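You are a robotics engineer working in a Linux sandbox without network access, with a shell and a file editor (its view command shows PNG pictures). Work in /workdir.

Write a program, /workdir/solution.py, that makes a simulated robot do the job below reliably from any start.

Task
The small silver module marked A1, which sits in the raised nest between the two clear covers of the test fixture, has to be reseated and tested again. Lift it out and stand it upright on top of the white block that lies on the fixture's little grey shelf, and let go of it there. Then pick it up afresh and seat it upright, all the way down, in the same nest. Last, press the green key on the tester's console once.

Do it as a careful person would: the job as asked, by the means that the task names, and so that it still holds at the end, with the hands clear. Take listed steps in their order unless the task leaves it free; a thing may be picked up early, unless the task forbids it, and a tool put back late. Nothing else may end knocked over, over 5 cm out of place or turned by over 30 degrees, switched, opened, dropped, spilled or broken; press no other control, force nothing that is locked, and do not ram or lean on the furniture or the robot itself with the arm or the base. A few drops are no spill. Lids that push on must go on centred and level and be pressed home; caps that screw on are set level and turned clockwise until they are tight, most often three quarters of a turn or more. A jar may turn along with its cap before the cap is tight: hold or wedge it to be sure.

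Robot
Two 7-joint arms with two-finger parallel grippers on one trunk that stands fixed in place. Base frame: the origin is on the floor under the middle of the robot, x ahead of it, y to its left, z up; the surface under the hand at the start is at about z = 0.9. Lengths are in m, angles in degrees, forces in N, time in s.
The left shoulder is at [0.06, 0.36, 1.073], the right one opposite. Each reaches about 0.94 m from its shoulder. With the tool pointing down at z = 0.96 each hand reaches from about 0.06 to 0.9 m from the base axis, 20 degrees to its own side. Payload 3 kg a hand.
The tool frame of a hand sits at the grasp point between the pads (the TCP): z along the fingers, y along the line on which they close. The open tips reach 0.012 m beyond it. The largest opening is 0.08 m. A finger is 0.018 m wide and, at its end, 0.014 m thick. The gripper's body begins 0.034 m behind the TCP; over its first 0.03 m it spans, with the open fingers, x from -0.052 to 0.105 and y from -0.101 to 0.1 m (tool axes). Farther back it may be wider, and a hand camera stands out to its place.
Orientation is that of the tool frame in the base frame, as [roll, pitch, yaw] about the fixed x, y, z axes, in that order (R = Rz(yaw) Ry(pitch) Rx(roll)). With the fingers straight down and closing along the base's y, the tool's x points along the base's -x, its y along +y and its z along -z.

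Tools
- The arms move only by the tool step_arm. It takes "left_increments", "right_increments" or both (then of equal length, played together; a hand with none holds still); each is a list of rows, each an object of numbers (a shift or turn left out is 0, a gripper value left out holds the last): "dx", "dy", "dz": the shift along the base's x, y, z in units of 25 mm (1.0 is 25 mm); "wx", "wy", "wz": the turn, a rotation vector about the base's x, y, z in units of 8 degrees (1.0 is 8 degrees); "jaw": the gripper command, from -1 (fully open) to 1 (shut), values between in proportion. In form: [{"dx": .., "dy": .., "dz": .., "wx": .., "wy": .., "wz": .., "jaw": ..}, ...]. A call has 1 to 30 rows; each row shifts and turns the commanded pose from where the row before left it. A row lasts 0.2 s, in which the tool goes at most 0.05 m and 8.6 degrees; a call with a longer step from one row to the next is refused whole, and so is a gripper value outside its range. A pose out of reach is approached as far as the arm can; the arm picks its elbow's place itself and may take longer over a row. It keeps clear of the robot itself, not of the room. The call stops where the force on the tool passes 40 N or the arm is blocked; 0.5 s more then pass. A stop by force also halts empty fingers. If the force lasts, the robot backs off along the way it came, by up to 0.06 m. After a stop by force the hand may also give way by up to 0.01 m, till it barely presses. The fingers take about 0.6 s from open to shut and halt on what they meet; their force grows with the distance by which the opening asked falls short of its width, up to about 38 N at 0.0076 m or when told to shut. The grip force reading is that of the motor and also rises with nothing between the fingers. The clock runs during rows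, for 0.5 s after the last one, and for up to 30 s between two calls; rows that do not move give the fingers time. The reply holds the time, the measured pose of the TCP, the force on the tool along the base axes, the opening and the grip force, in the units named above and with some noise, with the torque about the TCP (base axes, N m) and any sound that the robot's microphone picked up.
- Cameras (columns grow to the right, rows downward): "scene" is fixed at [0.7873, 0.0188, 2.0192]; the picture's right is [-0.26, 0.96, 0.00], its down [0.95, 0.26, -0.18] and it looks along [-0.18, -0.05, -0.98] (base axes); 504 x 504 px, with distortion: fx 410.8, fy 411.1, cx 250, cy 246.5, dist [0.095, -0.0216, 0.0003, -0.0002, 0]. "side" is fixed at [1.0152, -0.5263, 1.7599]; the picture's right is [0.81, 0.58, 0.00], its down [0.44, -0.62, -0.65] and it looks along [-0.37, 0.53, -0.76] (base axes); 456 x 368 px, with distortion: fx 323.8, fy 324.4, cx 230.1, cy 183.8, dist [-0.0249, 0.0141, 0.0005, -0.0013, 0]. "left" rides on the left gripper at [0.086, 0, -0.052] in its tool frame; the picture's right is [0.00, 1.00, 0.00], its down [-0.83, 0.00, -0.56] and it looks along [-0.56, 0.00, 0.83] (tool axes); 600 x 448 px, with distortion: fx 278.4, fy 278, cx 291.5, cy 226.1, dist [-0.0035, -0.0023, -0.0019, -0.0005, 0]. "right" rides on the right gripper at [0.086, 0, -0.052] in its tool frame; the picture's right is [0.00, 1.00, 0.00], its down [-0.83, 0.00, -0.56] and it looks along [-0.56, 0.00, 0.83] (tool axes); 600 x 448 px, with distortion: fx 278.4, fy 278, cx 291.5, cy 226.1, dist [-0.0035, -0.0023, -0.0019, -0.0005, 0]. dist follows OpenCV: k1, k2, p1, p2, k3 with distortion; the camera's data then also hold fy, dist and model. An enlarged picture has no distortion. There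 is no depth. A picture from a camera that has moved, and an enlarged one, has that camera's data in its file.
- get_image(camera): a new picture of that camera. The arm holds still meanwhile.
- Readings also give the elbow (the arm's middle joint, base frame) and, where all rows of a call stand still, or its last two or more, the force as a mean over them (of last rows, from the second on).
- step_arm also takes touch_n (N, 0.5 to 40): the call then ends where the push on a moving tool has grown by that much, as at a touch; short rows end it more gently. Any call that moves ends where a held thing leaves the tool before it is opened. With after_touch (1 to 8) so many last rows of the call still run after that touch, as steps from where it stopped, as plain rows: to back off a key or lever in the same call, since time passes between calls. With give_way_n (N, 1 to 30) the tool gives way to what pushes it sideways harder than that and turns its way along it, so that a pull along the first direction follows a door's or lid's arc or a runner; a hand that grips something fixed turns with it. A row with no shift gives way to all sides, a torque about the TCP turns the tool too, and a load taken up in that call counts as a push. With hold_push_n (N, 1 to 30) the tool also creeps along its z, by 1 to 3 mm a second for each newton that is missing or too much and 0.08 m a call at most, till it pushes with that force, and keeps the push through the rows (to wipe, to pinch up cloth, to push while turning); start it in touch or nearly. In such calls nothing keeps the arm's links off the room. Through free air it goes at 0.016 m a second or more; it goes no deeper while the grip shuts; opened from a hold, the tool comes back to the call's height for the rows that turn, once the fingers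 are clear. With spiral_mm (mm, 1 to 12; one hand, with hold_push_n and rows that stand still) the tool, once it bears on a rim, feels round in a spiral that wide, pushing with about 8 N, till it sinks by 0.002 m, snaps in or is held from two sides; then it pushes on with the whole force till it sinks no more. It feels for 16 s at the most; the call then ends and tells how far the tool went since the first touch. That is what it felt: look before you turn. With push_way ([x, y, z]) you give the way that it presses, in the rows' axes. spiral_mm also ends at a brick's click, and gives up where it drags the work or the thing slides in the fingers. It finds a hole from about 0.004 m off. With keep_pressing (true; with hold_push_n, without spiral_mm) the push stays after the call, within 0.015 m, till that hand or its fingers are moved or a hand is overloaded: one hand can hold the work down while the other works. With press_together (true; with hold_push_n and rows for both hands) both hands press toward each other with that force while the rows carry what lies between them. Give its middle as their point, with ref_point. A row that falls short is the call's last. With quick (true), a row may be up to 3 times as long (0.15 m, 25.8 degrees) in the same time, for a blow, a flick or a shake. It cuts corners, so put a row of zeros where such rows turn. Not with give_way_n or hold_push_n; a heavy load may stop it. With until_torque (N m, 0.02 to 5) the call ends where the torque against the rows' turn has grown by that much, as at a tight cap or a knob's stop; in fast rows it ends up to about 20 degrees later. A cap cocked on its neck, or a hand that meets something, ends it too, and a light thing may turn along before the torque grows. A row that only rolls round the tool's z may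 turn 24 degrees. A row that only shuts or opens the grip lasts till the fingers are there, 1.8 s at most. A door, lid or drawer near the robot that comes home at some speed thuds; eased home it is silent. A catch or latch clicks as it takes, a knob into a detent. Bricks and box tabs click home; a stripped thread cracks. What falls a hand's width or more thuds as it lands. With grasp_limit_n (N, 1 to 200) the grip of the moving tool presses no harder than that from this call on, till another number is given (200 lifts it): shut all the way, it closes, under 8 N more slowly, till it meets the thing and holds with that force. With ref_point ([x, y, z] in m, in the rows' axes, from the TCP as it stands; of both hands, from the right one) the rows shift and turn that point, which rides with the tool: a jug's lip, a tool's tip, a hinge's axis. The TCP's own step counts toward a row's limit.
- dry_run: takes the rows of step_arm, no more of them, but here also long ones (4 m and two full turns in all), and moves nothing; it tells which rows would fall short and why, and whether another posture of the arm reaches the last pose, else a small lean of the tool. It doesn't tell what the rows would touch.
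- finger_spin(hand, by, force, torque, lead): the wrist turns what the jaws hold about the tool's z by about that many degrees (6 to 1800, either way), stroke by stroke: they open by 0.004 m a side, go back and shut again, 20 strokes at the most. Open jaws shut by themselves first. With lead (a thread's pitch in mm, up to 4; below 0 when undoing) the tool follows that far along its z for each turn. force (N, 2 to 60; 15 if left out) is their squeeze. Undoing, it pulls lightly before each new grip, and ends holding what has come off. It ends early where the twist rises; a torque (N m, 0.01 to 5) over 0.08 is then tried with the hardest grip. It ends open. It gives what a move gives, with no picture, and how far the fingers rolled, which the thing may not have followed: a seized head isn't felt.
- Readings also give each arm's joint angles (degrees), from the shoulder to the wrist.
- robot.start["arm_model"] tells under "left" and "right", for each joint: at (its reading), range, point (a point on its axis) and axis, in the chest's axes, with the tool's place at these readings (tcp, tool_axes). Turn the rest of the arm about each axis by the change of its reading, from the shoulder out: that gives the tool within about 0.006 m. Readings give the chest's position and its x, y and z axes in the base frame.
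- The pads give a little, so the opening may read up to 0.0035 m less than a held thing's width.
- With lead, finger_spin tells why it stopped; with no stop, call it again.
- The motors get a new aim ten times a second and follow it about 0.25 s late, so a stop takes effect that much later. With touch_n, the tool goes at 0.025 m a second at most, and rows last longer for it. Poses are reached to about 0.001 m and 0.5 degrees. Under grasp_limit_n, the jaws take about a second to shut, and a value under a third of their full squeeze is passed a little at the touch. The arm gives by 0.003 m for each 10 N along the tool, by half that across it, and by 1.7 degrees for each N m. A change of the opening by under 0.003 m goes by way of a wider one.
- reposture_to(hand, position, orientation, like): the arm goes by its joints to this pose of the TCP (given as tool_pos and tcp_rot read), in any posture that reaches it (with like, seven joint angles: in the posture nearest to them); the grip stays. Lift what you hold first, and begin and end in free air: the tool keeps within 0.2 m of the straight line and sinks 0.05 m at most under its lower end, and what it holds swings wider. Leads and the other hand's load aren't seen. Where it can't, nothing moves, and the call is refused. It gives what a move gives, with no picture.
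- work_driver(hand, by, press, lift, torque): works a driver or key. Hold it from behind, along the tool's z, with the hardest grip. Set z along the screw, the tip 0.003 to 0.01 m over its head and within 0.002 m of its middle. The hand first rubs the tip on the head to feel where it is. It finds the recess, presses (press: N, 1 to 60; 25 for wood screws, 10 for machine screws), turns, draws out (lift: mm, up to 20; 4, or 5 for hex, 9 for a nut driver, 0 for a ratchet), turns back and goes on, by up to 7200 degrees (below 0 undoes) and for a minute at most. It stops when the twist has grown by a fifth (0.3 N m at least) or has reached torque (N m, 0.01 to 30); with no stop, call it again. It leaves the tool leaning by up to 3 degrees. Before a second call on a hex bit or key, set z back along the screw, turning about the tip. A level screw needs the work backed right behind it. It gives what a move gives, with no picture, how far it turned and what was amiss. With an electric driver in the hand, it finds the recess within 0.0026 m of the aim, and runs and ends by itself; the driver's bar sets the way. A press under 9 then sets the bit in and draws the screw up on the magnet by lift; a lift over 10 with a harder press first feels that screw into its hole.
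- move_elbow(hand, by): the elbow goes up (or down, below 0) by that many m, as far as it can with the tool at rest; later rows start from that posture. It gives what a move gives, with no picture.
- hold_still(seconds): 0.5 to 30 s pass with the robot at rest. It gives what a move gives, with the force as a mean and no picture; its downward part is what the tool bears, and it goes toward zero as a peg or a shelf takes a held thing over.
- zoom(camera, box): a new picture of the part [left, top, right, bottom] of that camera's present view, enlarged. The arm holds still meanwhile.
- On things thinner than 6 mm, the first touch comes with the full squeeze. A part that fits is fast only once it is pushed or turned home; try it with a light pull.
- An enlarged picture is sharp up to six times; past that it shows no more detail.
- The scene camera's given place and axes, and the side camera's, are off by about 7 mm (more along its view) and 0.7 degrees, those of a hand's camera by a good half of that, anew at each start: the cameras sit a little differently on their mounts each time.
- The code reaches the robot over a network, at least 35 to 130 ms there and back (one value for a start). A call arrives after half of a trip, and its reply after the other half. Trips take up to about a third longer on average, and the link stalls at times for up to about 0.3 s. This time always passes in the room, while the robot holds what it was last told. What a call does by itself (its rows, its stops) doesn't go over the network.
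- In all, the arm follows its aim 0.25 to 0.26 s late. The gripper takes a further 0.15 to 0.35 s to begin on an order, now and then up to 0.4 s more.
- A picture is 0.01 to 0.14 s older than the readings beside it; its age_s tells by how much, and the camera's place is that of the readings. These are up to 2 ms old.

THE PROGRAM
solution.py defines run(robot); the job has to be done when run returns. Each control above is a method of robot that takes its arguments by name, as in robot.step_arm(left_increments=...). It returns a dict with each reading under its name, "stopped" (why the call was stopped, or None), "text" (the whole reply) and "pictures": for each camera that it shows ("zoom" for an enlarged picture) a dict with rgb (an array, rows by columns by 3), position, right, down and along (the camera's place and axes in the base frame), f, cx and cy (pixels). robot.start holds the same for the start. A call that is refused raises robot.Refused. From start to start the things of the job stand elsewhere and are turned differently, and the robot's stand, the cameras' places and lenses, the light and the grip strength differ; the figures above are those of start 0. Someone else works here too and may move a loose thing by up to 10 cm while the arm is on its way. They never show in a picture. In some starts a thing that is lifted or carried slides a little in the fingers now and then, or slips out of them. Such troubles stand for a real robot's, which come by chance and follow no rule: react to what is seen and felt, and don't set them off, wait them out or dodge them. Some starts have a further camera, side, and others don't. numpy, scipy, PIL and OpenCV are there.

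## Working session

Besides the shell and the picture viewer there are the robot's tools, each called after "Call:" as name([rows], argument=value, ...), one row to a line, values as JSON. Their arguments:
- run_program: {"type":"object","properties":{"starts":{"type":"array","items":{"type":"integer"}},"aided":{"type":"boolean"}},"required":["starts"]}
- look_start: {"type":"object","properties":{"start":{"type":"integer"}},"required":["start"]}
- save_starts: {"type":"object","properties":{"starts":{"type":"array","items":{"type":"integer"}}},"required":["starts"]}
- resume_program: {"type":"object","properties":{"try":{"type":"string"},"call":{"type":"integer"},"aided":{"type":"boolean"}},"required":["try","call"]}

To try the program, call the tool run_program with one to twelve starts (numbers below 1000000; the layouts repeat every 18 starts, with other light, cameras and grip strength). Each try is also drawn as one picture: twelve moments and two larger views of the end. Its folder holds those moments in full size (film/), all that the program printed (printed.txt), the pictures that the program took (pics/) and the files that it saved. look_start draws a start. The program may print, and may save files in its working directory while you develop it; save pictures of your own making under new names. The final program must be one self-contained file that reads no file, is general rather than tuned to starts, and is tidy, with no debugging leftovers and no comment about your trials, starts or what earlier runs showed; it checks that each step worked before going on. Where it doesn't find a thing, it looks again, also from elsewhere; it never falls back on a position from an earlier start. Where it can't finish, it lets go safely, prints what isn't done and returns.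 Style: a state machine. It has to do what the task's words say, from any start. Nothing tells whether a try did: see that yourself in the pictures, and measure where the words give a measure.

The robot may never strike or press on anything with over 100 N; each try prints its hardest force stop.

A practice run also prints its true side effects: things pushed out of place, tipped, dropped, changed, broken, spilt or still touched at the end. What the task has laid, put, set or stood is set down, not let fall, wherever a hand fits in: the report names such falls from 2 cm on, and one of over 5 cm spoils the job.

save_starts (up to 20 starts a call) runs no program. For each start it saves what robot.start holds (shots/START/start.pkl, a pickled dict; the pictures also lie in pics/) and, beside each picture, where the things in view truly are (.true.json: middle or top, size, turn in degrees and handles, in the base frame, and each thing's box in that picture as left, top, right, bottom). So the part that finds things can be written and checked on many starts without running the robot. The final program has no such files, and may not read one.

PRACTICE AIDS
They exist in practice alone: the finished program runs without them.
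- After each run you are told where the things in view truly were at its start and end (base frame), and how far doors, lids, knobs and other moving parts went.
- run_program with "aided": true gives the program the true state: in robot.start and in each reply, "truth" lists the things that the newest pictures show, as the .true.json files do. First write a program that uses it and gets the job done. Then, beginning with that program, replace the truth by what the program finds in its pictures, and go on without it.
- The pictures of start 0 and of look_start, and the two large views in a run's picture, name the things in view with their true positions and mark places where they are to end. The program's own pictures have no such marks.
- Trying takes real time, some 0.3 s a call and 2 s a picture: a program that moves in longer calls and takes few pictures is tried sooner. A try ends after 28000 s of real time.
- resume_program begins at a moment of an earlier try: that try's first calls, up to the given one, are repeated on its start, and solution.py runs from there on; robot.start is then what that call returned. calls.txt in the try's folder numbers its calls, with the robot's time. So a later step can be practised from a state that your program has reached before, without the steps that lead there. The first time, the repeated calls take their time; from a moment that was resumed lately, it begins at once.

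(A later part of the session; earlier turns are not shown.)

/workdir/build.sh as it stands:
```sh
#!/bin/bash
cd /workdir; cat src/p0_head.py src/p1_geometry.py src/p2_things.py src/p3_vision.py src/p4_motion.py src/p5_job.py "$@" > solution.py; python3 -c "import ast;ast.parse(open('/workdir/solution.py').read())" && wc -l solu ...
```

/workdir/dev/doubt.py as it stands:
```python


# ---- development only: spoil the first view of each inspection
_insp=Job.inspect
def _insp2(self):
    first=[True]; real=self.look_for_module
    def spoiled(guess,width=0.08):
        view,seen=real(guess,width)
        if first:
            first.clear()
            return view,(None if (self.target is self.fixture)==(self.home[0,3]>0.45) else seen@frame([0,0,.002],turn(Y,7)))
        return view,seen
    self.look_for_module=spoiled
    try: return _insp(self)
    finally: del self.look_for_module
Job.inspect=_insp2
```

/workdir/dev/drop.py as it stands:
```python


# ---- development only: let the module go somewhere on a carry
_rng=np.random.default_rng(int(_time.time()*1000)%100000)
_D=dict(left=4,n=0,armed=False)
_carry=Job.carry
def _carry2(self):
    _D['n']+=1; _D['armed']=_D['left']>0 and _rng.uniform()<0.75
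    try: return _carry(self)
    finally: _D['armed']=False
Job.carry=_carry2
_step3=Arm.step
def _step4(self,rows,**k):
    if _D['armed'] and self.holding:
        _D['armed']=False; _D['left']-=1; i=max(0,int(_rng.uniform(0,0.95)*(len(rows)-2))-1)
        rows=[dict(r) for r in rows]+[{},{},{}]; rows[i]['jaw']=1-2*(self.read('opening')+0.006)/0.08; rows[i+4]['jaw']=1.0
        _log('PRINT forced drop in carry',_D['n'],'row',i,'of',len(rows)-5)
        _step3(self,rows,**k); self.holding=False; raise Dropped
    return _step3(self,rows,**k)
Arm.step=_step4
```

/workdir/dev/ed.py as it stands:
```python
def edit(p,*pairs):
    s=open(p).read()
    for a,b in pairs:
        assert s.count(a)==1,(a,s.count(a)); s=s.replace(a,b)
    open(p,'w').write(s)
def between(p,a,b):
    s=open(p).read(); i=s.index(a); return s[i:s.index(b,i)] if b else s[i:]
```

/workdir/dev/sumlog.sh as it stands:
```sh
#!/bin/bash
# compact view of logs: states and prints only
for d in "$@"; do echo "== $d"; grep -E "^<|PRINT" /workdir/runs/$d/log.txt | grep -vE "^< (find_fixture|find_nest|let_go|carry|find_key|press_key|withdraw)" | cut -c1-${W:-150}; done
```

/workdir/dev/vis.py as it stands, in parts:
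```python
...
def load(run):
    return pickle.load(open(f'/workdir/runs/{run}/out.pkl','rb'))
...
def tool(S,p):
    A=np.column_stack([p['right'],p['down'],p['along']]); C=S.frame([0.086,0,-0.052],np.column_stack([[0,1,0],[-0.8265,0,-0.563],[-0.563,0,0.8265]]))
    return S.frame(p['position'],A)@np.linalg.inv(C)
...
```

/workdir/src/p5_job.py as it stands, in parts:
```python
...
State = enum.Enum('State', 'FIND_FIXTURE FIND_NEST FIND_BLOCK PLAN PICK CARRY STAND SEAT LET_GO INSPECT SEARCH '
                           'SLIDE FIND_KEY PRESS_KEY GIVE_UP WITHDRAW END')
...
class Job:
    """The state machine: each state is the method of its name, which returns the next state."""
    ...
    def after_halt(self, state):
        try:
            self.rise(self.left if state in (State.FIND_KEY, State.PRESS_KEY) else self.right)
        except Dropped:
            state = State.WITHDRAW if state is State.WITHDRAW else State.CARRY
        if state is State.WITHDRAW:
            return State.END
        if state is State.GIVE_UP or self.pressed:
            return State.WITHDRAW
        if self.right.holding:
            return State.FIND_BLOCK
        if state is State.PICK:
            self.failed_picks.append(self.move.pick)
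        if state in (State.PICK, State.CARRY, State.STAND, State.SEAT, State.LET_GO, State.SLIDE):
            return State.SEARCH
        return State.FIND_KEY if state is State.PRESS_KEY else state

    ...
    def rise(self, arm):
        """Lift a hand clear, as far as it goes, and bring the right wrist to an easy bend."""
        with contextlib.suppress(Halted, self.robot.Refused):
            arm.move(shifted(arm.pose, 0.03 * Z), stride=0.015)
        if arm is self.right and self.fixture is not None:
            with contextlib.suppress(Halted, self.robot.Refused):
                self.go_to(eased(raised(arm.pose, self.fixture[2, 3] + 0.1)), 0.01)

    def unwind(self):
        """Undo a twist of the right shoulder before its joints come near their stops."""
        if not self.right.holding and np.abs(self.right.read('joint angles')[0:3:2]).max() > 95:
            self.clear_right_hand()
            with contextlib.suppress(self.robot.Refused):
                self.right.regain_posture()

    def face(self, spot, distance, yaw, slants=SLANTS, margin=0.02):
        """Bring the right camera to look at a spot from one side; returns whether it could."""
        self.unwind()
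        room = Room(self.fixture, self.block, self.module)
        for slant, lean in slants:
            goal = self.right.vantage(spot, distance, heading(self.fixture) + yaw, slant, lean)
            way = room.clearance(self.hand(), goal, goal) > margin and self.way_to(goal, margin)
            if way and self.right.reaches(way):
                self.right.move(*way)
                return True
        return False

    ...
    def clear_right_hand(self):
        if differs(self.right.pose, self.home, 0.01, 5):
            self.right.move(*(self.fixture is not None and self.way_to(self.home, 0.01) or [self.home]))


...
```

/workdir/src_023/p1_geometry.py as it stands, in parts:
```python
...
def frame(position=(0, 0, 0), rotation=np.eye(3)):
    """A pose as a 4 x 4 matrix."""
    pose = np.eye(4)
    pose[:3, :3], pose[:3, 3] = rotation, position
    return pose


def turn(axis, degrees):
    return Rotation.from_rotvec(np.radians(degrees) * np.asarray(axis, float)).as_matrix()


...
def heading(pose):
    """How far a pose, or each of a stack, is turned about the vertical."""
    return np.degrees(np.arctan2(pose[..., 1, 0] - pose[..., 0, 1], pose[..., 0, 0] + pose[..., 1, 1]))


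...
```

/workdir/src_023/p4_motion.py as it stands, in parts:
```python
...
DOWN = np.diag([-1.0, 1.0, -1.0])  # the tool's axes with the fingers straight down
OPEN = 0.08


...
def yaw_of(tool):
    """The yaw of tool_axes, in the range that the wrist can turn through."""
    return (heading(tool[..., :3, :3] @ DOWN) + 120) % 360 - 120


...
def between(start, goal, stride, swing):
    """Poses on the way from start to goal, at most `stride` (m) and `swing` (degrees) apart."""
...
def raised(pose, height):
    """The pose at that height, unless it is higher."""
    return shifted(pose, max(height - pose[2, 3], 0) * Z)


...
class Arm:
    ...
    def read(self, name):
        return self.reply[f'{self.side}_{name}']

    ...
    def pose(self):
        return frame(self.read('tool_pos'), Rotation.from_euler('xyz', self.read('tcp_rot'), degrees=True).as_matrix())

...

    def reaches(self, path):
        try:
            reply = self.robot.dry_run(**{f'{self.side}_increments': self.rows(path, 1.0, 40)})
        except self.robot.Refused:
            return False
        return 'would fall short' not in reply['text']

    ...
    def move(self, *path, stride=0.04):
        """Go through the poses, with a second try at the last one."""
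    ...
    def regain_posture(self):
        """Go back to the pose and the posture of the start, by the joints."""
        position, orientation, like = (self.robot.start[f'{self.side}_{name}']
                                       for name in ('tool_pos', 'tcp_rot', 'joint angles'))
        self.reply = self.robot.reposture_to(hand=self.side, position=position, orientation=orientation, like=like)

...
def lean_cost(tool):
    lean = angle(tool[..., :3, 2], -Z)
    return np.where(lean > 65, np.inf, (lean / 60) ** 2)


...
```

```bash
cd /workdir && python3 - <<'E'
import sys; sys.path.insert(0,'dev')
from ed import *
edit('src/p4_motion.py',
('''    return (heading(tool[..., :3, :3] @ DOWN) + 120) % 360 - 120
''','''    return (heading(tool[..., :3, :3] @ DOWN) - MIDDLE_YAW + 180) % 360 + MIDDLE_YAW - 180


def wrist_allows(tool):
    """Whether a pose keeps well clear of the ends of that range."""
    return np.abs(yaw_of(tool) - MIDDLE_YAW) < 168
'''),
('''OPEN = 0.08
''','''MIDDLE_YAW = 60                    # the hand's turn about the vertical with the wrist midway between its stops
OPEN = 0.08
'''),
('''    def reaches(self, path):
        try:''','''    def reaches(self, path):
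        if not wrist_allows(np.array(path)).all():
            return False
        try:'''),
("    return np.where(lean > 65, np.inf, (lean / 60) ** 2)","    return np.where((lean < 65) & wrist_allows(tool), (lean / 60) ** 2, np.inf)"))
p='src/p5_job.py'
edit(p,
(between(p,'    def unwind(self):','    def face('),'''    def unwind(self, beyond=95):
        """Give the empty right arm its first posture again if its shoulder is twisted beyond so many degrees."""
        arm = self.right
        if not arm.holding and np.abs(arm.read('joint angles')[0:3:2]).max() > beyond:
            with contextlib.suppress(Halted, self.robot.Refused):
                self.clear_right_hand()
            with contextlib.suppress(Halted, self.robot.Refused):
                arm.move(raised(arm.pose, self.home[2, 3] - 0.1))
            with contextlib.suppress(self.robot.Refused):
                if arm.pose[2, 3] > self.home[2, 3] - 0.15:
                    arm.regain_posture()

'''),
('''            state = State.WITHDRAW if state is State.WITHDRAW else State.CARRY
''','''            state = State.WITHDRAW if state is State.WITHDRAW else State.CARRY
        self.unwind(beyond=0)
'''))
E
sed -n '/def after_halt/,/getting about/p' src/p5_job.py; ./build.sh dev/trace.py dev/doubt.py; f=runs/024_start105; n=$(grep -n "cut short" $f/log.txt | head -1 | cut -d: -f1); awk -F'[ \t]+' '{print}' $f/calls.txt | sed -n '86,100p' | cut -c1-120; cat dev/resume15.py; cat dev/t15.py
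```

```text
    def after_halt(self, state):
        try:
            self.rise(self.left if state in (State.FIND_KEY, State.PRESS_KEY) else self.right)
        except Dropped:
            state = State.WITHDRAW if state is State.WITHDRAW else State.CARRY
        self.unwind(beyond=0)
        if state is State.WITHDRAW:
            return State.END
        if state is State.GIVE_UP or self.pressed:
            return State.WITHDRAW
        if self.right.holding:
            return State.FIND_BLOCK
        if state is State.PICK:
            self.failed_picks.append(self.move.pick)
        if state in (State.PICK, State.CARRY, State.STAND, State.SEAT, State.LET_GO, State.SLIDE):
            return State.SEARCH
        return State.FIND_KEY if state is State.PRESS_KEY else state

    # -- getting about and looking
1399 solution.py
86 134.3 s step_arm
87 136.7 s step_arm
88 138.5 s step_arm
89 140.3 s step_arm
90 140.5 s zoom
91 141.7 s dry_run
92 144.5 s step_arm
93 144.6 s zoom
94 146.7 s step_arm
95 147.5 s step_arm
96 148.6 s step_arm
97 150.4 s step_arm
98 151.7 s step_arm
99 151.8 s zoom
100 153.7 s step_arm


def run(robot):
    class R:
        def __getattr__(s,n): return getattr(robot,n)
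    r=R(); r.start=pickle.load(open('/workdir/shots/15/start.pkl','rb'))
    job=Job(r); job.right.reply=job.left.reply=robot.hold_still(seconds=0.5); arm=job.right
    fx=frame([.8479,-.3291,.9475]); bl=frame([.6491,-.1796,.9709],turn(Z,90))
    goal=frame([.6383,-.1788,1.0264],tool_axes(0,-47,0))
    held=np.linalg.inv(goal)@frame([.6488,-.1796,.9714+.036])
    way=Room(fx,bl).route(hand_corners(.025,held),arm.pose,goal,.008)
    _log([ (np.round(p[:3,3]*1000),np.round(bearing(p))) for p in way])
    rows=arm.rows(way,.025,7); _log(len(rows),arm.read('joint angles'),arm.read('elbow'))
    _log(robot.dry_run(right_increments=rows[:30])['text'])
    _log(robot.dry_run(right_increments=arm.rows(way,1,40))['text'])
    for k in range(0,24,2):
        if arm.step(rows[k:k+2]): _log('STOP')
        _log(arm.reply['t'],arm.read('joint angles'),arm.read('elbow'))
    _log(robot.start.get('arm_model') or [(j['range']) for j in r.start['arm_model']['right']['joints']])
import os; os.environ['OMP_NUM_THREADS']='1'; os.environ['OPENBLAS_NUM_THREADS']='1'
import sys; sys.path.insert(0,'/workdir/dev')
from vis import *
import itertools,time,multiprocessing as mp
S=parts('p0_head','p1_geometry','p2_things','p3_vision','p4_motion')
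fx=S.frame([.8479,-.3291,.9475]); bl=S.frame([.649,-.179,.9724],S.turn(S.Z,90)); room=S.Room(fx,bl)
RESTS=dict(up=np.eye(3),l=S.turn(S.X,90),r=S.turn(S.X,-90),down=S.turn(S.X,180),a=S.turn(S.Y,90),b=S.turn(S.Y,-90))
def one(k):
    rng=np.random.default_rng(k)
    while True:
        name=rng.choice(list(RESTS),p=[.35,.2,.2,.11,.07,.07]); A=S.turn(S.Z,rng.uniform(0,360))@RESTS[name]
        c=S.MODULE_BOX.corners@A.T; foot=np.array([*c.mean(0)[:2],c[:,2].min()])
        xy=np.array([rng.uniform(-.24,-.09),rng.uniform(.04,.17)])
        m=fx@S.frame(np.array([*xy,-.0444])-foot,A)
        if room.clearance(np.array([S.MODULE_BOX.corners]),m,m)>0: break
    t=time.time(); hist=[]
    for n in range(5):
        mv=next(S.moves(room,m,S.block_targets(fx,bl)),None)
        if mv: break
        sl=next(S.slides(room,m,S.place(fx,[-.17,-.01,-.02])),None)
        if sl is None: break
        hist.append((np.round(S.bearing(sl[0])).tolist(),np.round(sl[1][:2]*1000).tolist())); m=S.shifted(m,sl[1])
    return name,np.round(xy*1000),round(S.heading(S.frame(rotation=A@RESTS[name].T))),mv and round(mv.cost,1),round(time.time()-t),hist
if __name__=='__main__':
    with mp.Pool(2) as p: r=p.map(one,range(70))
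    print(sum(x[3] is None for x in r),'of',len(r),'max time',max(x[4] for x in r))
    for x in sorted((x for x in r if x[3] is None or x[5]),key=lambda x:x[1][0]): print(*x)
```

```bash
cd /workdir && python3 - <<'E'
import sys; sys.path.insert(0,'dev')
from ed import *
p='src/p5_job.py'
edit(p,
('''        try:
            self.rise(self.left if state in (State.FIND_KEY, State.PRESS_KEY) else self.right)
        except Dropped:
            state = State.WITHDRAW if state is State.WITHDRAW else State.CARRY
        self.unwind(beyond=0)
''','''        """Get the hand clear and the arm into an easy posture; returns the state to go on from."""
        try:
            if state in (State.FIND_KEY, State.PRESS_KEY):
                self.rise(self.left)
                self.unwind()
            else:
                self.rise(self.right)
                self.unwind(beyond=0)
        except Dropped:
            state = State.WITHDRAW if state is State.WITHDRAW else State.CARRY
'''))
edit(p,('''                self.rise(self.left)
                self.unwind()
''','''                self.rise(self.left)
'''))
E
cat > dev/resume105.py <<'E'


def run(robot):
    class R:
        def __getattr__(s,n): return getattr(robot,n)
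    r=R(); r.start=pickle.load(open('/workdir/shots/15/start.pkl','rb'))
    job=Job(r); job.right.reply=job.left.reply=robot.hold_still(seconds=0.5)
    job.fixture=frame([.8479,-.3291,.9475]); job.block=frame([.649,-.179,.9721],turn(Z,90))
    job.module=job.target=frame([.6485,-.1798,.9728],turn(Z,-30.2))
    job.right.camera.mount=pickle.load(open('/workdir/runs/024_start105/view010.pkl','rb'))['mount']
    state=job.after_halt(State.INSPECT)
    job.find_fixture=lambda: state
    job.run()
E
./build.sh dev/trace.py dev/resume105.py; ls shots/15/start.pkl; timeout 500 python3 dev/t15.py | head -12
```

```text
1400 solution.py
shots/15/start.pkl
7 of 70 max time 4
up [-222.  108.] 166 4.9 2 [([0.0, -25.0, 180.0], [-28.0, -28.0])]
r [-210.  106.] -3 None 1 []
up [-204.  125.] -46 None 2 []
a [-199.  121.] 28 None 2 []
up [-192.  143.] -5 None 1 []
l [-181.  121.] -146 None 2 []
up [-179.  166.] 93 None 2 []
l [-163.  130.] -146 7.3 4 [([0.0, 25.0, 0.0], [-0.0, -40.0]), ([0.0, 25.0, 0.0], [-0.0, -40.0])]
l [-134.  163.] -89 7.0 2 [([0.0, -0.0, 180.0], [-0.0, -40.0])]
r [-120.   63.] 136 6.7 1 [([0.0, -0.0, 180.0], [-28.0, -28.0])]
up [-116.   93.] 152 4.3 2 [([0.0, -0.0, 180.0], [-28.0, -28.0])]
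```

Call:
resume_program(try="024_start105", call=95)

```text
start 105: the program ran to its end; ended at 239 s after 47 calls; force stops 0; side effects: none; picture: runs/025_start105/film.png
truly, at the start (base frame, m): small silver module middle [0.848, -0.329, 0.96], turned 90.0 degrees; white setting block middle [0.649, -0.179, 0.964], turned 90.0 degrees; green test key middle [0.792, 0.315, 0.963], slid to -0.0 (shut 0.0, open 0.004); small silver module middle [0.605, 0.253, 0.918], turned 89.0 degrees; small silver module middle [0.605, 0.198, 0.918], turned 87.0 degrees; small silver module middle [0.605, 0.308, 0.918], turned 91.0 degrees; small silver module middle [0.665, 0.253, 0.918], turned 90.0 degrees; small silver module middle [0.605, 0.363, 0.918], turned 93.0 degrees; small silver module middle [0.665, 0.198, 0.918], turned 88.0 degrees; black module tray middle [0.635, 0.28, 0.906], turned 90.0 degrees; small silver module middle [0.665, 0.308, 0.918], turned 92.0 degrees; blue program key middle [0.792, 0.263, 0.963], slid to -0.0 (shut 0.0, open 0.004); yellow insulation key middle [0.792, 0.211, 0.963], slid to -0.0 (shut 0.0, open 0.004); white reset key middle [0.792, 0.159, 0.963], slid to -0.0 (shut 0.0, open 0.004); red emergency stop middle [0.797, 0.094, 0.986], slid to 0.0 (shut 0.0, open 0.008); green circuit board middle [0.606, 0.461, 0.91], turned 93.0 degrees
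truly, at the end (base frame, m): small silver module middle [0.847, -0.33, 0.96], turned 90.0 degrees; white setting block middle [0.649, -0.179, 0.964], turned 90.0 degrees; green test key middle [0.792, 0.315, 0.963], slid to -0.0 (shut 0.0, open 0.004); small silver module middle [0.605, 0.363, 0.918], turned 93.0 degrees; small silver module middle [0.605, 0.308, 0.918], turned 91.0 degrees; small silver module middle [0.605, 0.253, 0.918], turned 89.0 degrees; small silver module middle [0.665, 0.308, 0.918], turned 92.0 degrees; green circuit board middle [0.606, 0.461, 0.91], turned 93.0 degrees; black module tray middle [0.635, 0.28, 0.906], turned 90.0 degrees; small silver module middle [0.665, 0.253, 0.918], turned 90.0 degrees; small silver module middle [0.605, 0.198, 0.918], turned 87.0 degrees; right clamp lever middle [0.765, -0.08, 0.957], turned to -0.0 degrees (shut 0.0, open 59.0); blue program key middle [0.792, 0.263, 0.963], slid to -0.0 (shut 0.0, open 0.004); small silver module middle [0.665, 0.198, 0.918], turned 88.0 degrees; green circuit board middle [0.606, 0.535, 0.91], turned 94.0 degrees; blue board tray middle [0.635, 0.535, 0.904], turned 90.0 degrees
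truly, parts that move: green test key slides from 0 (shut) to 4 (open) mm: -0 at the start, -0 to 4 on the way, -0 at the end; blue program key slides from 0 (shut) to 4 (open) mm: -0 at the start, -0 to -0 on the way, -0 at the end; yellow insulation key slides from 0 (shut) to 4 (open) mm: -0 at the start, -0 to -0 on the way, -0 at the end; white reset key slides from 0 (shut) to 4 (open) mm: -0 at the start, -0 to -0 on the way, -0 at the end; red emergency stop slides from 0 (shut) to 8 (open) mm: 0 at the start, 0 to 0 on the way, 0 at the end; insulation test cover turns from 0 (shut) to 100 (open) degrees: -0 at the start, -0 to -0 on the way, -0 at the end; programming cover turns from 0 (shut) to 100 (open) degrees: -0 at the start, -0 to -0 on the way, -0 at the end; test probe slides from 0 (shut) to 12 (open) mm: -0 at the start, -0 to -0 on the way, -0 at the end
The module is reseated and the green key pressed.
```

```bash
cd /workdir && W=120 dev/sumlog.sh 025_start105 | head -6; ./build.sh dev/trace.py dev/drop.py
```

```text
== 025_start105
PRINT reposture [16.6, -12.2, 9.1, 109.0, 1.9, 83.4, 25.1] None 161.6
< inspect PLAN 2s [ 648.4 -179.9  971.6][  0.    0.  -30.5]
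< plan PICK 1s cost 0.25 pick [ -9. -15. 150.] open 0.045 esc [0. 0. 0.] put [  0. -17. 180.] target [ 847.9 -329.1  947
< pick CARRY 12s 
< seat LET_GO 15s held [-1.5 -0.2 22. ][-180.   -17.6    0.5] at [-0.8 -0.9 -0.9][-0.  -0.4 -0.3]
1407 solution.py
```

Call:
run_program(starts=[3105,3206,3307,3408,3509,3610,3711,3812])

```text
start 3105: the program ran to its end; ended at 423 s after 264 calls; force stops 0; side effects: none; picture: runs/026_start3105/film.png
truly, at the start (base frame, m): small silver module middle [0.848, -0.329, 0.96], turned 90.0 degrees; white setting block middle [0.649, -0.18, 0.964], turned 90.0 degrees; green test key middle [0.792, 0.315, 0.963], slid to -0.0 (shut 0.0, open 0.004); small silver module middle [0.588, 0.272, 0.918], turned 89.0 degrees; small silver module middle [0.588, 0.217, 0.918], turned 87.0 degrees; small silver module middle [0.588, 0.327, 0.918], turned 91.0 degrees; small silver module middle [0.648, 0.272, 0.918], turned 90.0 degrees; small silver module middle [0.648, 0.217, 0.918], turned 88.0 degrees; black module tray middle [0.618, 0.3, 0.906], turned 90.0 degrees; small silver module middle [0.588, 0.382, 0.918], turned 93.0 degrees; small silver module middle [0.648, 0.327, 0.918], turned 92.0 degrees; blue program key middle [0.792, 0.263, 0.963], slid to -0.0 (shut 0.0, open 0.004); yellow insulation key middle [0.792, 0.211, 0.963], slid to -0.0 (shut 0.0, open 0.004); white reset key middle [0.792, 0.159, 0.963], slid to -0.0 (shut 0.0, open 0.004); green circuit board middle [0.589, 0.481, 0.91], turned 93.0 degrees; red emergency stop middle [0.797, 0.094, 0.986], slid to 0.0 (shut 0.0, open 0.008)
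truly, at the end (base frame, m): small silver module middle [0.847, -0.33, 0.96], turned 90.0 degrees; white setting block middle [0.649, -0.178, 0.964], turned 91.0 degrees; green test key middle [0.792, 0.315, 0.963], slid to -0.0 (shut 0.0, open 0.004); small silver module middle [0.588, 0.382, 0.918], turned 93.0 degrees; small silver module middle [0.588, 0.327, 0.918], turned 91.0 degrees; small silver module middle [0.588, 0.272, 0.918], turned 89.0 degrees; small silver module middle [0.648, 0.327, 0.918], turned 92.0 degrees; black module tray middle [0.618, 0.3, 0.906], turned 90.0 degrees; small silver module middle [0.648, 0.272, 0.918], turned 90.0 degrees; green circuit board middle [0.589, 0.481, 0.91], turned 93.0 degrees; small silver module middle [0.588, 0.217, 0.918], turned 87.0 degrees; small silver module middle [0.648, 0.217, 0.918], turned 88.0 degrees; blue program key middle [0.792, 0.263, 0.963], slid to -0.0 (shut 0.0, open 0.004); green circuit board middle [0.589, 0.555, 0.91], turned 94.0 degrees; blue board tray middle [0.618, 0.555, 0.904], turned 90.0 degrees; green circuit board middle [0.647, 0.555, 0.91], turned 91.0 degrees
truly, parts that move: green test key slides from 0 (shut) to 4 (open) mm: -0 at the start, -0 to 4 on the way, -0 at the end; blue program key slides from 0 (shut) to 4 (open) mm: -0 at the start, -0 to -0 on the way, -0 at the end; yellow insulation key slides from 0 (shut) to 4 (open) mm: -0 at the start, -0 to -0 on the way, -0 at the end; white reset key slides from 0 (shut) to 4 (open) mm: -0 at the start, -0 to -0 on the way, -0 at the end; red emergency stop slides from 0 (shut) to 8 (open) mm: 0 at the start, 0 to 0 on the way, 0 at the end; insulation test cover turns from 0 (shut) to 100 (open) degrees: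 -0 at the start, -0 to -0 on the way, -0 at the end; programming cover turns from 0 (shut) to 100 (open) degrees: -0 at the start, -0 to -0 on the way, -0 at the end; test probe slides from 0 (shut) to 12 (open) mm: -0 at the start, -0 to -0 on the way, -0 at the end
The module slipped out of the fingers.
The module slipped out of the fingers.
The module slipped out of the fingers.
The module slipped out of the fingers.
The module is reseated and the green key pressed.

start 3206: the program ran to its end; ended at 461 s after 297 calls; force stops 0; side effects: none; picture: runs/026_start3206/film.png
truly, at the start (base frame, m): small silver module middle [0.848, -0.329, 0.96], turned 90.0 degrees; white setting block middle [0.649, -0.179, 0.964], turned 90.0 degrees; green test key middle [0.792, 0.315, 0.963], slid to -0.0 (shut 0.0, open 0.004); small silver module middle [0.605, 0.25, 0.918], turned 87.0 degrees; small silver module middle [0.605, 0.305, 0.918], turned 89.0 degrees; small silver module middle [0.665, 0.25, 0.918], turned 88.0 degrees; small silver module middle [0.665, 0.305, 0.918], turned 90.0 degrees; small silver module middle [0.605, 0.36, 0.918], turned 91.0 degrees; yellow insulation key middle [0.792, 0.211, 0.963], slid to -0.0 (shut 0.0, open 0.004); blue program key middle [0.792, 0.263, 0.963], slid to -0.0 (shut 0.0, open 0.004); white reset key middle [0.792, 0.159, 0.963], slid to -0.0 (shut 0.0, open 0.004); black module tray middle [0.635, 0.332, 0.906], turned 90.0 degrees; red emergency stop middle [0.797, 0.094, 0.986], slid to 0.0 (shut 0.0, open 0.008); small silver module middle [0.665, 0.36, 0.918], turned 92.0 degrees; small silver module middle [0.605, 0.415, 0.918], turned 93.0 degrees; test voltage dial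 middle [0.858, 0.236, 0.965], turned to 45.0 degrees (shut 0.0, open 90.0)
truly, at the end (base frame, m): small silver module middle [0.847, -0.33, 0.96], turned 90.0 degrees; white setting block middle [0.649, -0.179, 0.964], turned 90.0 degrees; green test key middle [0.792, 0.315, 0.963], slid to -0.0 (shut 0.0, open 0.004); small silver module middle [0.605, 0.36, 0.918], turned 91.0 degrees; small silver module middle [0.605, 0.415, 0.918], turned 93.0 degrees; small silver module middle [0.605, 0.305, 0.918], turned 89.0 degrees; small silver module middle [0.665, 0.36, 0.918], turned 92.0 degrees; small silver module middle [0.605, 0.25, 0.918], turned 87.0 degrees; small silver module middle [0.665, 0.305, 0.918], turned 90.0 degrees; black module tray middle [0.635, 0.332, 0.906], turned 90.0 degrees; small silver module middle [0.665, 0.25, 0.918], turned 88.0 degrees; green circuit board middle [0.606, 0.513, 0.91], turned 93.0 degrees; blue program key middle [0.792, 0.263, 0.963], slid to -0.0 (shut 0.0, open 0.004); yellow insulation key middle [0.792, 0.211, 0.963], slid to -0.0 (shut 0.0, open 0.004); green circuit board middle [0.606, 0.587, 0.91], turned 94.0 degrees; main switch middle [0.858, 0.308, 0.965], turned to 90.0 degrees (shut 0.0, open 90.0)
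truly, parts that move: green test key slides from 0 (shut) to 4 (open) mm: -0 at the start, -0 to 4 on the way, -0 at the end; yellow insulation key slides from 0 (shut) to 4 (open) mm: -0 at the start, -0 to -0 on the way, -0 at the end; blue program key slides from 0 (shut) to 4 (open) mm: -0 at the start, -0 to -0 on the way, -0 at the end; white reset key slides from 0 (shut) to 4 (open) mm: -0 at the start, -0 to -0 on the way, -0 at the end; red emergency stop slides from 0 (shut) to 8 (open) mm: 0 at the start, 0 to 0 on the way, 0 at the end; test voltage dial turns from 0 (shut) to 90 (open) degrees: 45 at the start, 45 to 45 on the way, 45 at the end; main switch turns from 0 (shut) to 90 (open) degrees: 90 at the start, 90 to 90 on the way, 90 at the end; insulation test cover turns from 0 (shut) to 100 (open) degrees: -0 at the start, -0 to -0 on the way, -0 at the end
The module slipped out of the fingers.
The module slipped out of the fingers.
The module slipped out of the fingers.
The module slipped out of the fingers.
The module is reseated and the green key pressed.

start 3307: the program ran to its end; ended at 209 s after 124 calls; force stops 0; side effects: none; picture: runs/026_start3307/film.png
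truly, at the start (base frame, m): small silver module middle [0.848, -0.329, 0.96], turned 90.0 degrees; white setting block middle [0.649, -0.179, 0.964], turned 90.0 degrees; green test key middle [0.792, 0.315, 0.963], slid to -0.0 (shut 0.0, open 0.004); small silver module middle [0.635, 0.218, 0.918], turned 87.0 degrees; small silver module middle [0.635, 0.273, 0.918], turned 89.0 degrees; small silver module middle [0.635, 0.328, 0.918], turned 91.0 degrees
truly, at the end (base frame, m): small silver module middle [0.847, -0.329, 0.96], turned 90.0 degrees; white setting block middle [0.649, -0.179, 0.964], turned 90.0 degrees; green test key middle [0.792, 0.315, 0.963], slid to -0.0 (shut 0.0, open 0.004); small silver module middle [0.635, 0.383, 0.918], turned 93.0 degrees; small silver module middle [0.635, 0.328, 0.918], turned 91.0 degrees; small silver module middle [0.635, 0.273, 0.918], turned 89.0 degrees; small silver module middle [0.695, 0.328, 0.918], turned 92.0 degrees; black module tray middle [0.665, 0.3, 0.906], turned 90.0 degrees; small silver module middle [0.635, 0.218, 0.918], turned 87.0 degrees; small silver module middle [0.695, 0.273, 0.918], turned 90.0 degrees; green circuit board middle [0.636, 0.481, 0.91], turned 93.0 degrees; blue program key middle [0.792, 0.263, 0.963], slid to -0.0 (shut 0.0, open 0.004); small silver module middle [0.695, 0.218, 0.918], turned 88.0 degrees; yellow insulation key middle [0.792, 0.211, 0.963], slid to -0.0 (shut 0.0, open 0.004); green circuit board middle [0.636, 0.555, 0.91], turned 94.0 degrees; blue board tray middle [0.665, 0.555, 0.904], turned 90.0 degrees
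truly, parts that move: green test key slides from 0 (shut) to 4 (open) mm: -0 at the start, -0 to 4 on the way, -0 at the end; blue program key slides from 0 (shut) to 4 (open) mm: -0 at the start, -0 to -0 on the way, -0 at the end; yellow insulation key slides from 0 (shut) to 4 (open) mm: -0 at the start, -0 to -0 on the way, -0 at the end; programming cover turns from 0 (shut) to 100 (open) degrees: -0 at the start, -0 to -0 on the way, -0 at the end; insulation test cover turns from 0 (shut) to 100 (open) degrees: -0 at the start, -0 to -0 on the way, -0 at the end; test probe slides from 0 (shut) to 12 (open) mm: -0 at the start, -0 to -0 on the way, -0 at the end; left clamp bar turns from -3 (shut) to 90 (open) degrees: -1.7 at the start, -1.7 to -1.7 on the way, -1.7 at the end; left clamp lever turns from 0 (shut) to 59 (open) degrees: -0 at the start, -0 to -0 on the way, -0 at the end
The module slipped out of the fingers.
The module slipped out of the fingers.
The module is reseated and the green key pressed.

start 3408: the program ran to its end; ended at 594 s after 366 calls; force stops 0; side effects: none; picture: runs/026_start3408/film.png
truly, at the start (base frame, m): small silver module middle [0.848, -0.329, 0.96], turned 90.0 degrees; white setting block middle [0.649, -0.18, 0.964], turned 90.0 degrees; green test key middle [0.792, 0.315, 0.963], slid to -0.0 (shut 0.0, open 0.004); right clamp lever middle [0.765, -0.08, 0.957], turned to -0.0 degrees (shut 0.0, open 59.0); insulation test cover middle [0.835, -0.227, 0.932], turned to -0.0 degrees (shut 0.0, open 100.0); right clamp bar middle [0.765, -0.104, 0.917], turned to -1.0 degrees (shut -3.0, open 90.0); green earth wire middle [0.882, -0.366, 0.958]; steel earthing plate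 middle [0.82, -0.115, 0.921], turned 90.0 degrees; programming cover middle [0.837, -0.432, 0.933], turned to -0.0 degrees (shut 0.0, open 100.0); test probe middle [0.924, -0.329, 0.941], slid to -0.0 (shut 0.0, open 0.012); small silver module middle [0.605, 0.243, 0.918], turned 87.0 degrees; long steel shim middle [0.908, -0.182, 0.903], turned 88.0 degrees; small silver module middle [0.605, 0.298, 0.918], turned 89.0 degrees; small white cube middle [0.69, -0.528, 0.909], turned 94.0 degrees; small flanged bush middle [0.795, -0.505, 0.915], turned 90.0 degrees; large flanged bush middle [0.917, -0.125, 0.913], turned 90.0 degrees
truly, at the end (base frame, m): small silver module middle [0.847, -0.329, 0.96], turned 90.0 degrees; white setting block middle [0.649, -0.18, 0.964], turned 90.0 degrees; green test key middle [0.792, 0.315, 0.963], slid to -0.0 (shut 0.0, open 0.004); small silver module middle [0.605, 0.353, 0.918], turned 91.0 degrees; right clamp lever middle [0.765, -0.08, 0.957], turned to -0.0 degrees (shut 0.0, open 59.0); small silver module middle [0.605, 0.408, 0.918], turned 93.0 degrees; small silver module middle [0.605, 0.298, 0.918], turned 89.0 degrees; insulation test cover middle [0.835, -0.227, 0.932], turned to -0.0 degrees (shut 0.0, open 100.0); small silver module middle [0.665, 0.354, 0.918], turned 92.0 degrees; small silver module middle [0.605, 0.243, 0.918], turned 87.0 degrees; small silver module middle [0.665, 0.298, 0.918], turned 90.0 degrees; black module tray middle [0.635, 0.326, 0.906], turned 90.0 degrees; right clamp bar middle [0.765, -0.104, 0.917], turned to -1.0 degrees (shut -3.0, open 90.0); small silver module middle [0.665, 0.243, 0.918], turned 88.0 degrees; green earth wire middle [0.882, -0.366, 0.958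]; green circuit board middle [0.606, 0.507, 0.91], turned 93.0 degrees
truly, parts that move: green test key slides from 0 (shut) to 4 (open) mm: -0 at the start, -0 to 4 on the way, -0 at the end; right clamp lever turns from 0 (shut) to 59 (open) degrees: -0 at the start, -0 to -0 on the way, -0 at the end; insulation test cover turns from 0 (shut) to 100 (open) degrees: -0 at the start, -0 to -0 on the way, -0 at the end; right clamp bar turns from -3 (shut) to 90 (open) degrees: -1 at the start, -1 to -1 on the way, -1 at the end; programming cover turns from 0 (shut) to 100 (open) degrees: -0 at the start, -0 to -0 on the way, -0 at the end; test probe slides from 0 (shut) to 12 (open) mm: -0 at the start, -0 to -0 on the way, -0 at the end; left clamp bar turns from -3 (shut) to 90 (open) degrees: -1.7 at the start, -1.7 to -1.7 on the way, -1.7 at the end; left clamp lever turns from 0 (shut) to 59 (open) degrees: -0 at the start, -0 to -0 on the way, -0 at the end
The module slipped out of the fingers.
The module slipped out of the fingers.
The module slipped out of the fingers.
The module slipped out of the fingers.
The white block does not show where it was.
The white block does not show where it was.
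The module is reseated and the green key pressed.

start 3509: the program ran to its end; ended at 570 s after 360 calls; force stops 0; side effects: none; picture: runs/026_start3509/film.png
truly, at the start (base frame, m): small silver module middle [0.848, -0.279, 0.96], turned 90.0 degrees; white setting block middle [0.645, -0.151, 0.964], turned 92.0 degrees; green test key middle [0.792, 0.365, 0.963], slid to -0.0 (shut 0.0, open 0.004); small silver module middle [0.655, 0.267, 0.918], turned 87.0 degrees; small silver module middle [0.655, 0.322, 0.918], turned 89.0 degrees; small silver module middle [0.655, 0.377, 0.918], turned 91.0 degrees; small silver module middle [0.655, 0.432, 0.918], turned 93.0 degrees; black module tray middle [0.685, 0.35, 0.906], turned 90.0 degrees; small silver module middle [0.715, 0.267, 0.918], turned 88.0 degrees; small silver module middle [0.715, 0.322, 0.918], turned 90.0 degrees; right clamp lever middle [0.765, -0.03, 0.957], turned to -0.0 degrees (shut 0.0, open 59.0); small silver module middle [0.715, 0.377, 0.918], turned 92.0 degrees; blue program key middle [0.792, 0.313, 0.963], slid to -0.0 (shut 0.0, open 0.004); yellow insulation key middle [0.792, 0.261, 0.963], slid to -0.0 (shut 0.0, open 0.004); white reset key middle [0.792, 0.209, 0.963], slid to -0.0 (shut 0.0, open 0.004); red emergency stop middle [0.797, 0.144, 0.986], slid to 0.0 (shut 0.0, open 0.008)
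truly, at the end (base frame, m): small silver module middle [0.847, -0.28, 0.96], turned 90.0 degrees; white setting block middle [0.646, -0.151, 0.964], turned 92.0 degrees; green test key middle [0.792, 0.365, 0.963], slid to -0.0 (shut 0.0, open 0.004); small silver module middle [0.655, 0.377, 0.918], turned 91.0 degrees; small silver module middle [0.655, 0.322, 0.918], turned 89.0 degrees; small silver module middle [0.655, 0.432, 0.918], turned 93.0 degrees; small silver module middle [0.655, 0.267, 0.918], turned 87.0 degrees; black module tray middle [0.685, 0.35, 0.906], turned 90.0 degrees; small silver module middle [0.715, 0.377, 0.918], turned 92.0 degrees; small silver module middle [0.715, 0.322, 0.918], turned 90.0 degrees; blue program key middle [0.792, 0.313, 0.963], slid to -0.0 (shut 0.0, open 0.004); small silver module middle [0.715, 0.267, 0.918], turned 88.0 degrees; yellow insulation key middle [0.792, 0.261, 0.963], slid to -0.0 (shut 0.0, open 0.004); green circuit board middle [0.656, 0.531, 0.91], turned 93.0 degrees; white reset key middle [0.792, 0.209, 0.963], slid to -0.0 (shut 0.0, open 0.004); main switch middle [0.858, 0.358, 0.965], turned to 90.0 degrees (shut 0.0, open 90.0)
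truly, parts that move: green test key slides from 0 (shut) to 4 (open) mm: -0 at the start, -0 to 4 on the way, -0 at the end; right clamp lever turns from 0 (shut) to 59 (open) degrees: -0 at the start, -0 to -0 on the way, -0 at the end; blue program key slides from 0 (shut) to 4 (open) mm: -0 at the start, -0 to -0 on the way, -0 at the end; yellow insulation key slides from 0 (shut) to 4 (open) mm: -0 at the start, -0 to -0 on the way, -0 at the end; white reset key slides from 0 (shut) to 4 (open) mm: -0 at the start, -0 to -0 on the way, -0 at the end; red emergency stop slides from 0 (shut) to 8 (open) mm: 0 at the start, 0 to 0 on the way, 0 at the end; main switch turns from 0 (shut) to 90 (open) degrees: 90 at the start, 90 to 90 on the way, 90 at the end; insulation test cover turns from 0 (shut) to 100 (open) degrees: -0 at the start, -0 to -0 on the way, -0 at the end
The module slipped out of the fingers.
The module slipped out of the fingers.
The module slipped out of the fingers.
The module slipped out of the fingers.
The module slipped out of the fingers.
The module slipped out of the fingers.
The module slipped out of the fingers.
The module is reseated and the green key pressed.

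start 3610: the program ran to its end; ended at 771 s after 445 calls; force stops 0; side effects: none; picture: runs/026_start3610/film.png
truly, at the start (base frame, m): small silver module middle [0.848, -0.329, 0.96], turned 90.0 degrees; white setting block middle [0.649, -0.179, 0.964], turned 90.0 degrees; green test key middle [0.792, 0.315, 0.963], slid to -0.0 (shut 0.0, open 0.004); small silver module middle [0.642, 0.328, 0.918], turned 91.0 degrees; small silver module middle [0.642, 0.273, 0.918], turned 89.0 degrees; small silver module middle [0.642, 0.383, 0.918], turned 93.0 degrees; small silver module middle [0.642, 0.218, 0.918], turned 87.0 degrees; black module tray middle [0.672, 0.3, 0.906], turned 90.0 degrees; small silver module middle [0.702, 0.328, 0.918], turned 92.0 degrees; small silver module middle [0.702, 0.273, 0.918], turned 90.0 degrees; small silver module middle [0.702, 0.218, 0.918], turned 88.0 degrees; blue program key middle [0.792, 0.263, 0.963], slid to -0.0 (shut 0.0, open 0.004); right clamp lever middle [0.765, -0.08, 0.957], turned to -0.0 degrees (shut 0.0, open 59.0); green circuit board middle [0.643, 0.481, 0.91], turned 93.0 degrees; yellow insulation key middle [0.792, 0.211, 0.963], slid to -0.0 (shut 0.0, open 0.004); white reset key middle [0.792, 0.159, 0.963], slid to -0.0 (shut 0.0, open 0.004)
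truly, at the end (base frame, m): small silver module middle [0.847, -0.329, 0.96], turned 90.0 degrees; white setting block middle [0.649, -0.179, 0.964], turned 90.0 degrees; green test key middle [0.792, 0.315, 0.963], slid to -0.0 (shut 0.0, open 0.004); small silver module middle [0.642, 0.383, 0.918], turned 93.0 degrees; small silver module middle [0.642, 0.328, 0.918], turned 91.0 degrees; small silver module middle [0.642, 0.273, 0.918], turned 89.0 degrees; small silver module middle [0.702, 0.328, 0.918], turned 92.0 degrees; black module tray middle [0.672, 0.3, 0.906], turned 90.0 degrees; small silver module middle [0.642, 0.218, 0.918], turned 87.0 degrees; green circuit board middle [0.643, 0.481, 0.91], turned 93.0 degrees; small silver module middle [0.702, 0.273, 0.918], turned 90.0 degrees; blue program key middle [0.792, 0.263, 0.963], slid to -0.0 (shut 0.0, open 0.004); small silver module middle [0.702, 0.218, 0.918], turned 88.0 degrees; yellow insulation key middle [0.792, 0.211, 0.963], slid to -0.0 (shut 0.0, open 0.004); green circuit board middle [0.643, 0.555, 0.91], turned 94.0 degrees; blue board tray middle [0.672, 0.555, 0.904], turned 90.0 degrees
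truly, parts that move: green test key slides from 0 (shut) to 4 (open) mm: -0 at the start, -0 to 4 on the way, -0 at the end; blue program key slides from 0 (shut) to 4 (open) mm: -0 at the start, -0 to -0 on the way, -0 at the end; right clamp lever turns from 0 (shut) to 59 (open) degrees: -0 at the start, -0 to -0 on the way, -0 at the end; yellow insulation key slides from 0 (shut) to 4 (open) mm: -0 at the start, -0 to -0 on the way, -0 at the end; white reset key slides from 0 (shut) to 4 (open) mm: -0 at the start, -0 to -0 on the way, -0 at the end; insulation test cover turns from 0 (shut) to 100 (open) degrees: -0 at the start, -0 to -0 on the way, -0 at the end; programming cover turns from 0 (shut) to 100 (open) degrees: -0 at the start, -0 to -0 on the way, -0 at the end; test probe slides from 0 (shut) to 12 (open) mm: -0 at the start, -0 to -0 on the way, -0 at the end
The module slipped out of the fingers.
The module slipped out of the fingers.
The module slipped out of the fingers.
The module slipped out of the fingers.
The fingers cannot get round the module where it lies.
The module slipped out of the fingers.
The module slipped out of the fingers.
The white block does not show where it was.
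The white block does not show where it was.
The white block does not show where it was.
The module is reseated and the green key pressed.

start 3711: the program ran to its end; ended at 389 s after 236 calls; force stops 0; side effects: none; picture: runs/026_start3711/film.png
truly, at the start (base frame, m): small silver module middle [0.848, -0.329, 0.96], turned 90.0 degrees; white setting block middle [0.649, -0.18, 0.964], turned 90.0 degrees; green test key middle [0.792, 0.315, 0.963], slid to -0.0 (shut 0.0, open 0.004); small silver module middle [0.648, 0.272, 0.918], turned 89.0 degrees; small silver module middle [0.648, 0.327, 0.918], turned 91.0 degrees; small silver module middle [0.648, 0.217, 0.918], turned 87.0 degrees; small silver module middle [0.648, 0.382, 0.918], turned 93.0 degrees; black module tray middle [0.678, 0.3, 0.906], turned 90.0 degrees; small silver module middle [0.708, 0.272, 0.918], turned 90.0 degrees; small silver module middle [0.708, 0.327, 0.918], turned 92.0 degrees; right clamp lever middle [0.765, -0.08, 0.957], turned to -0.0 degrees (shut 0.0, open 59.0); small silver module middle [0.708, 0.217, 0.918], turned 88.0 degrees; blue program key middle [0.792, 0.263, 0.963], slid to -0.0 (shut 0.0, open 0.004); yellow insulation key middle [0.792, 0.211, 0.963], slid to -0.0 (shut 0.0, open 0.004); insulation test cover middle [0.835, -0.227, 0.932], turned to -0.0 degrees (shut 0.0, open 100.0); white reset key middle [0.792, 0.159, 0.963], slid to -0.0 (shut 0.0, open 0.004)
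truly, at the end (base frame, m): small silver module middle [0.847, -0.33, 0.96], turned 90.0 degrees; white setting block middle [0.649, -0.18, 0.964], turned 90.0 degrees; green test key middle [0.792, 0.315, 0.963], slid to -0.0 (shut 0.0, open 0.004); small silver module middle [0.648, 0.382, 0.918], turned 93.0 degrees; small silver module middle [0.648, 0.327, 0.918], turned 91.0 degrees; small silver module middle [0.648, 0.272, 0.918], turned 89.0 degrees; small silver module middle [0.708, 0.327, 0.918], turned 92.0 degrees; black module tray middle [0.678, 0.3, 0.906], turned 90.0 degrees; green circuit board middle [0.649, 0.481, 0.91], turned 93.0 degrees; small silver module middle [0.648, 0.217, 0.918], turned 87.0 degrees; small silver module middle [0.708, 0.272, 0.918], turned 90.0 degrees; blue program key middle [0.792, 0.263, 0.963], slid to -0.0 (shut 0.0, open 0.004); small silver module middle [0.708, 0.217, 0.918], turned 88.0 degrees; yellow insulation key middle [0.792, 0.211, 0.963], slid to -0.0 (shut 0.0, open 0.004); green circuit board middle [0.649, 0.555, 0.91], turned 94.0 degrees; blue board tray middle [0.678, 0.555, 0.904], turned 90.0 degrees
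truly, parts that move: green test key slides from 0 (shut) to 4 (open) mm: -0 at the start, -0 to 4 on the way, -0 at the end; right clamp lever turns from 0 (shut) to 59 (open) degrees: -0 at the start, -0 to -0 on the way, -0 at the end; blue program key slides from 0 (shut) to 4 (open) mm: -0 at the start, -0 to -0 on the way, -0 at the end; yellow insulation key slides from 0 (shut) to 4 (open) mm: -0 at the start, -0 to -0 on the way, -0 at the end; insulation test cover turns from 0 (shut) to 100 (open) degrees: -0 at the start, -0 to -0 on the way, -0 at the end; white reset key slides from 0 (shut) to 4 (open) mm: -0 at the start, -0 to -0 on the way, -0 at the end; programming cover turns from 0 (shut) to 100 (open) degrees: -0 at the start, -0 to -0 on the way, -0 at the end; test probe slides from 0 (shut) to 12 (open) mm: -0 at the start, -0 to -0 on the way, -0 at the end
The module slipped out of the fingers.
The module slipped out of the fingers.
The module slipped out of the fingers.
The module slipped out of the fingers.
The module slipped out of the fingers.
The module slipped out of the fingers.
The module is reseated and the green key pressed.

start 3812: the program ran to its end; ended at 708 s after 459 calls; force stops 0; side effects: none; picture: runs/026_start3812/film.png
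truly, at the start (base frame, m): small silver module middle [0.848, -0.329, 0.96], turned 90.0 degrees; white setting block middle [0.649, -0.179, 0.964], turned 90.0 degrees; green test key middle [0.792, 0.315, 0.963], slid to -0.0 (shut 0.0, open 0.004); small silver module middle [0.605, 0.25, 0.918], turned 89.0 degrees; small silver module middle [0.605, 0.195, 0.918], turned 87.0 degrees; small silver module middle [0.605, 0.305, 0.918], turned 91.0 degrees; right clamp lever middle [0.765, -0.08, 0.957], turned to -0.0 degrees (shut 0.0, open 59.0); small silver module middle [0.605, 0.36, 0.918], turned 93.0 degrees; small silver module middle [0.665, 0.25, 0.918], turned 90.0 degrees; black module tray middle [0.635, 0.277, 0.906], turned 90.0 degrees; small silver module middle [0.665, 0.195, 0.918], turned 88.0 degrees; small silver module middle [0.665, 0.305, 0.918], turned 92.0 degrees; right clamp bar middle [0.765, -0.104, 0.917], turned to -1.0 degrees (shut -3.0, open 90.0); blue program key middle [0.792, 0.263, 0.963], slid to -0.0 (shut 0.0, open 0.004); green circuit board middle [0.606, 0.458, 0.91], turned 93.0 degrees; yellow insulation key middle [0.792, 0.211, 0.963], slid to -0.0 (shut 0.0, open 0.004)
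truly, at the end (base frame, m): small silver module middle [0.847, -0.329, 0.96], turned 90.0 degrees; white setting block middle [0.648, -0.177, 0.964], turned 88.0 degrees; green test key middle [0.792, 0.315, 0.963], slid to -0.0 (shut 0.0, open 0.004); small silver module middle [0.605, 0.36, 0.918], turned 93.0 degrees; small silver module middle [0.605, 0.305, 0.918], turned 91.0 degrees; small silver module middle [0.605, 0.25, 0.918], turned 89.0 degrees; small silver module middle [0.665, 0.305, 0.918], turned 92.0 degrees; green circuit board middle [0.606, 0.458, 0.91], turned 93.0 degrees; black module tray middle [0.635, 0.277, 0.906], turned 90.0 degrees; small silver module middle [0.665, 0.25, 0.918], turned 90.0 degrees; small silver module middle [0.605, 0.195, 0.918], turned 87.0 degrees; blue program key middle [0.792, 0.263, 0.963], slid to -0.0 (shut 0.0, open 0.004); green circuit board middle [0.606, 0.532, 0.91], turned 94.0 degrees; small silver module middle [0.665, 0.195, 0.918], turned 88.0 degrees; blue board tray middle [0.635, 0.532, 0.904], turned 90.0 degrees; right clamp lever middle [0.765, -0.08, 0.957], turned to -0.0 degrees (shut 0.0, open 59.0)
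truly, parts that move: green test key slides from 0 (shut) to 4 (open) mm: -0 at the start, -0 to 4 on the way, -0 at the end; right clamp lever turns from 0 (shut) to 59 (open) degrees: -0 at the start, -0 to -0 on the way, -0 at the end; right clamp bar turns from -3 (shut) to 90 (open) degrees: -1 at the start, -1 to -1 on the way, -1 at the end; blue program key slides from 0 (shut) to 4 (open) mm: -0 at the start, -0 to -0 on the way, -0 at the end; yellow insulation key slides from 0 (shut) to 4 (open) mm: -0 at the start, -0 to -0 on the way, -0 at the end; insulation test cover turns from 0 (shut) to 100 (open) degrees: -0 at the start, -0 to -0 on the way, -0 at the end; programming cover turns from 0 (shut) to 100 (open) degrees: -0 at the start, -0 to -0 on the way, -0 at the end; test probe slides from 0 (shut) to 12 (open) mm: -0 at the start, -0 to -0 on the way, -0 at the end
The module slipped out of the fingers.
The module slipped out of the fingers.
The module slipped out of the fingers.
The module slipped out of the fingers.
The module slipped out of the fingers.
The module slipped out of the fingers.
The module slipped out of the fingers.
The white block does not show where it was.
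The module is reseated and the green key pressed.
```

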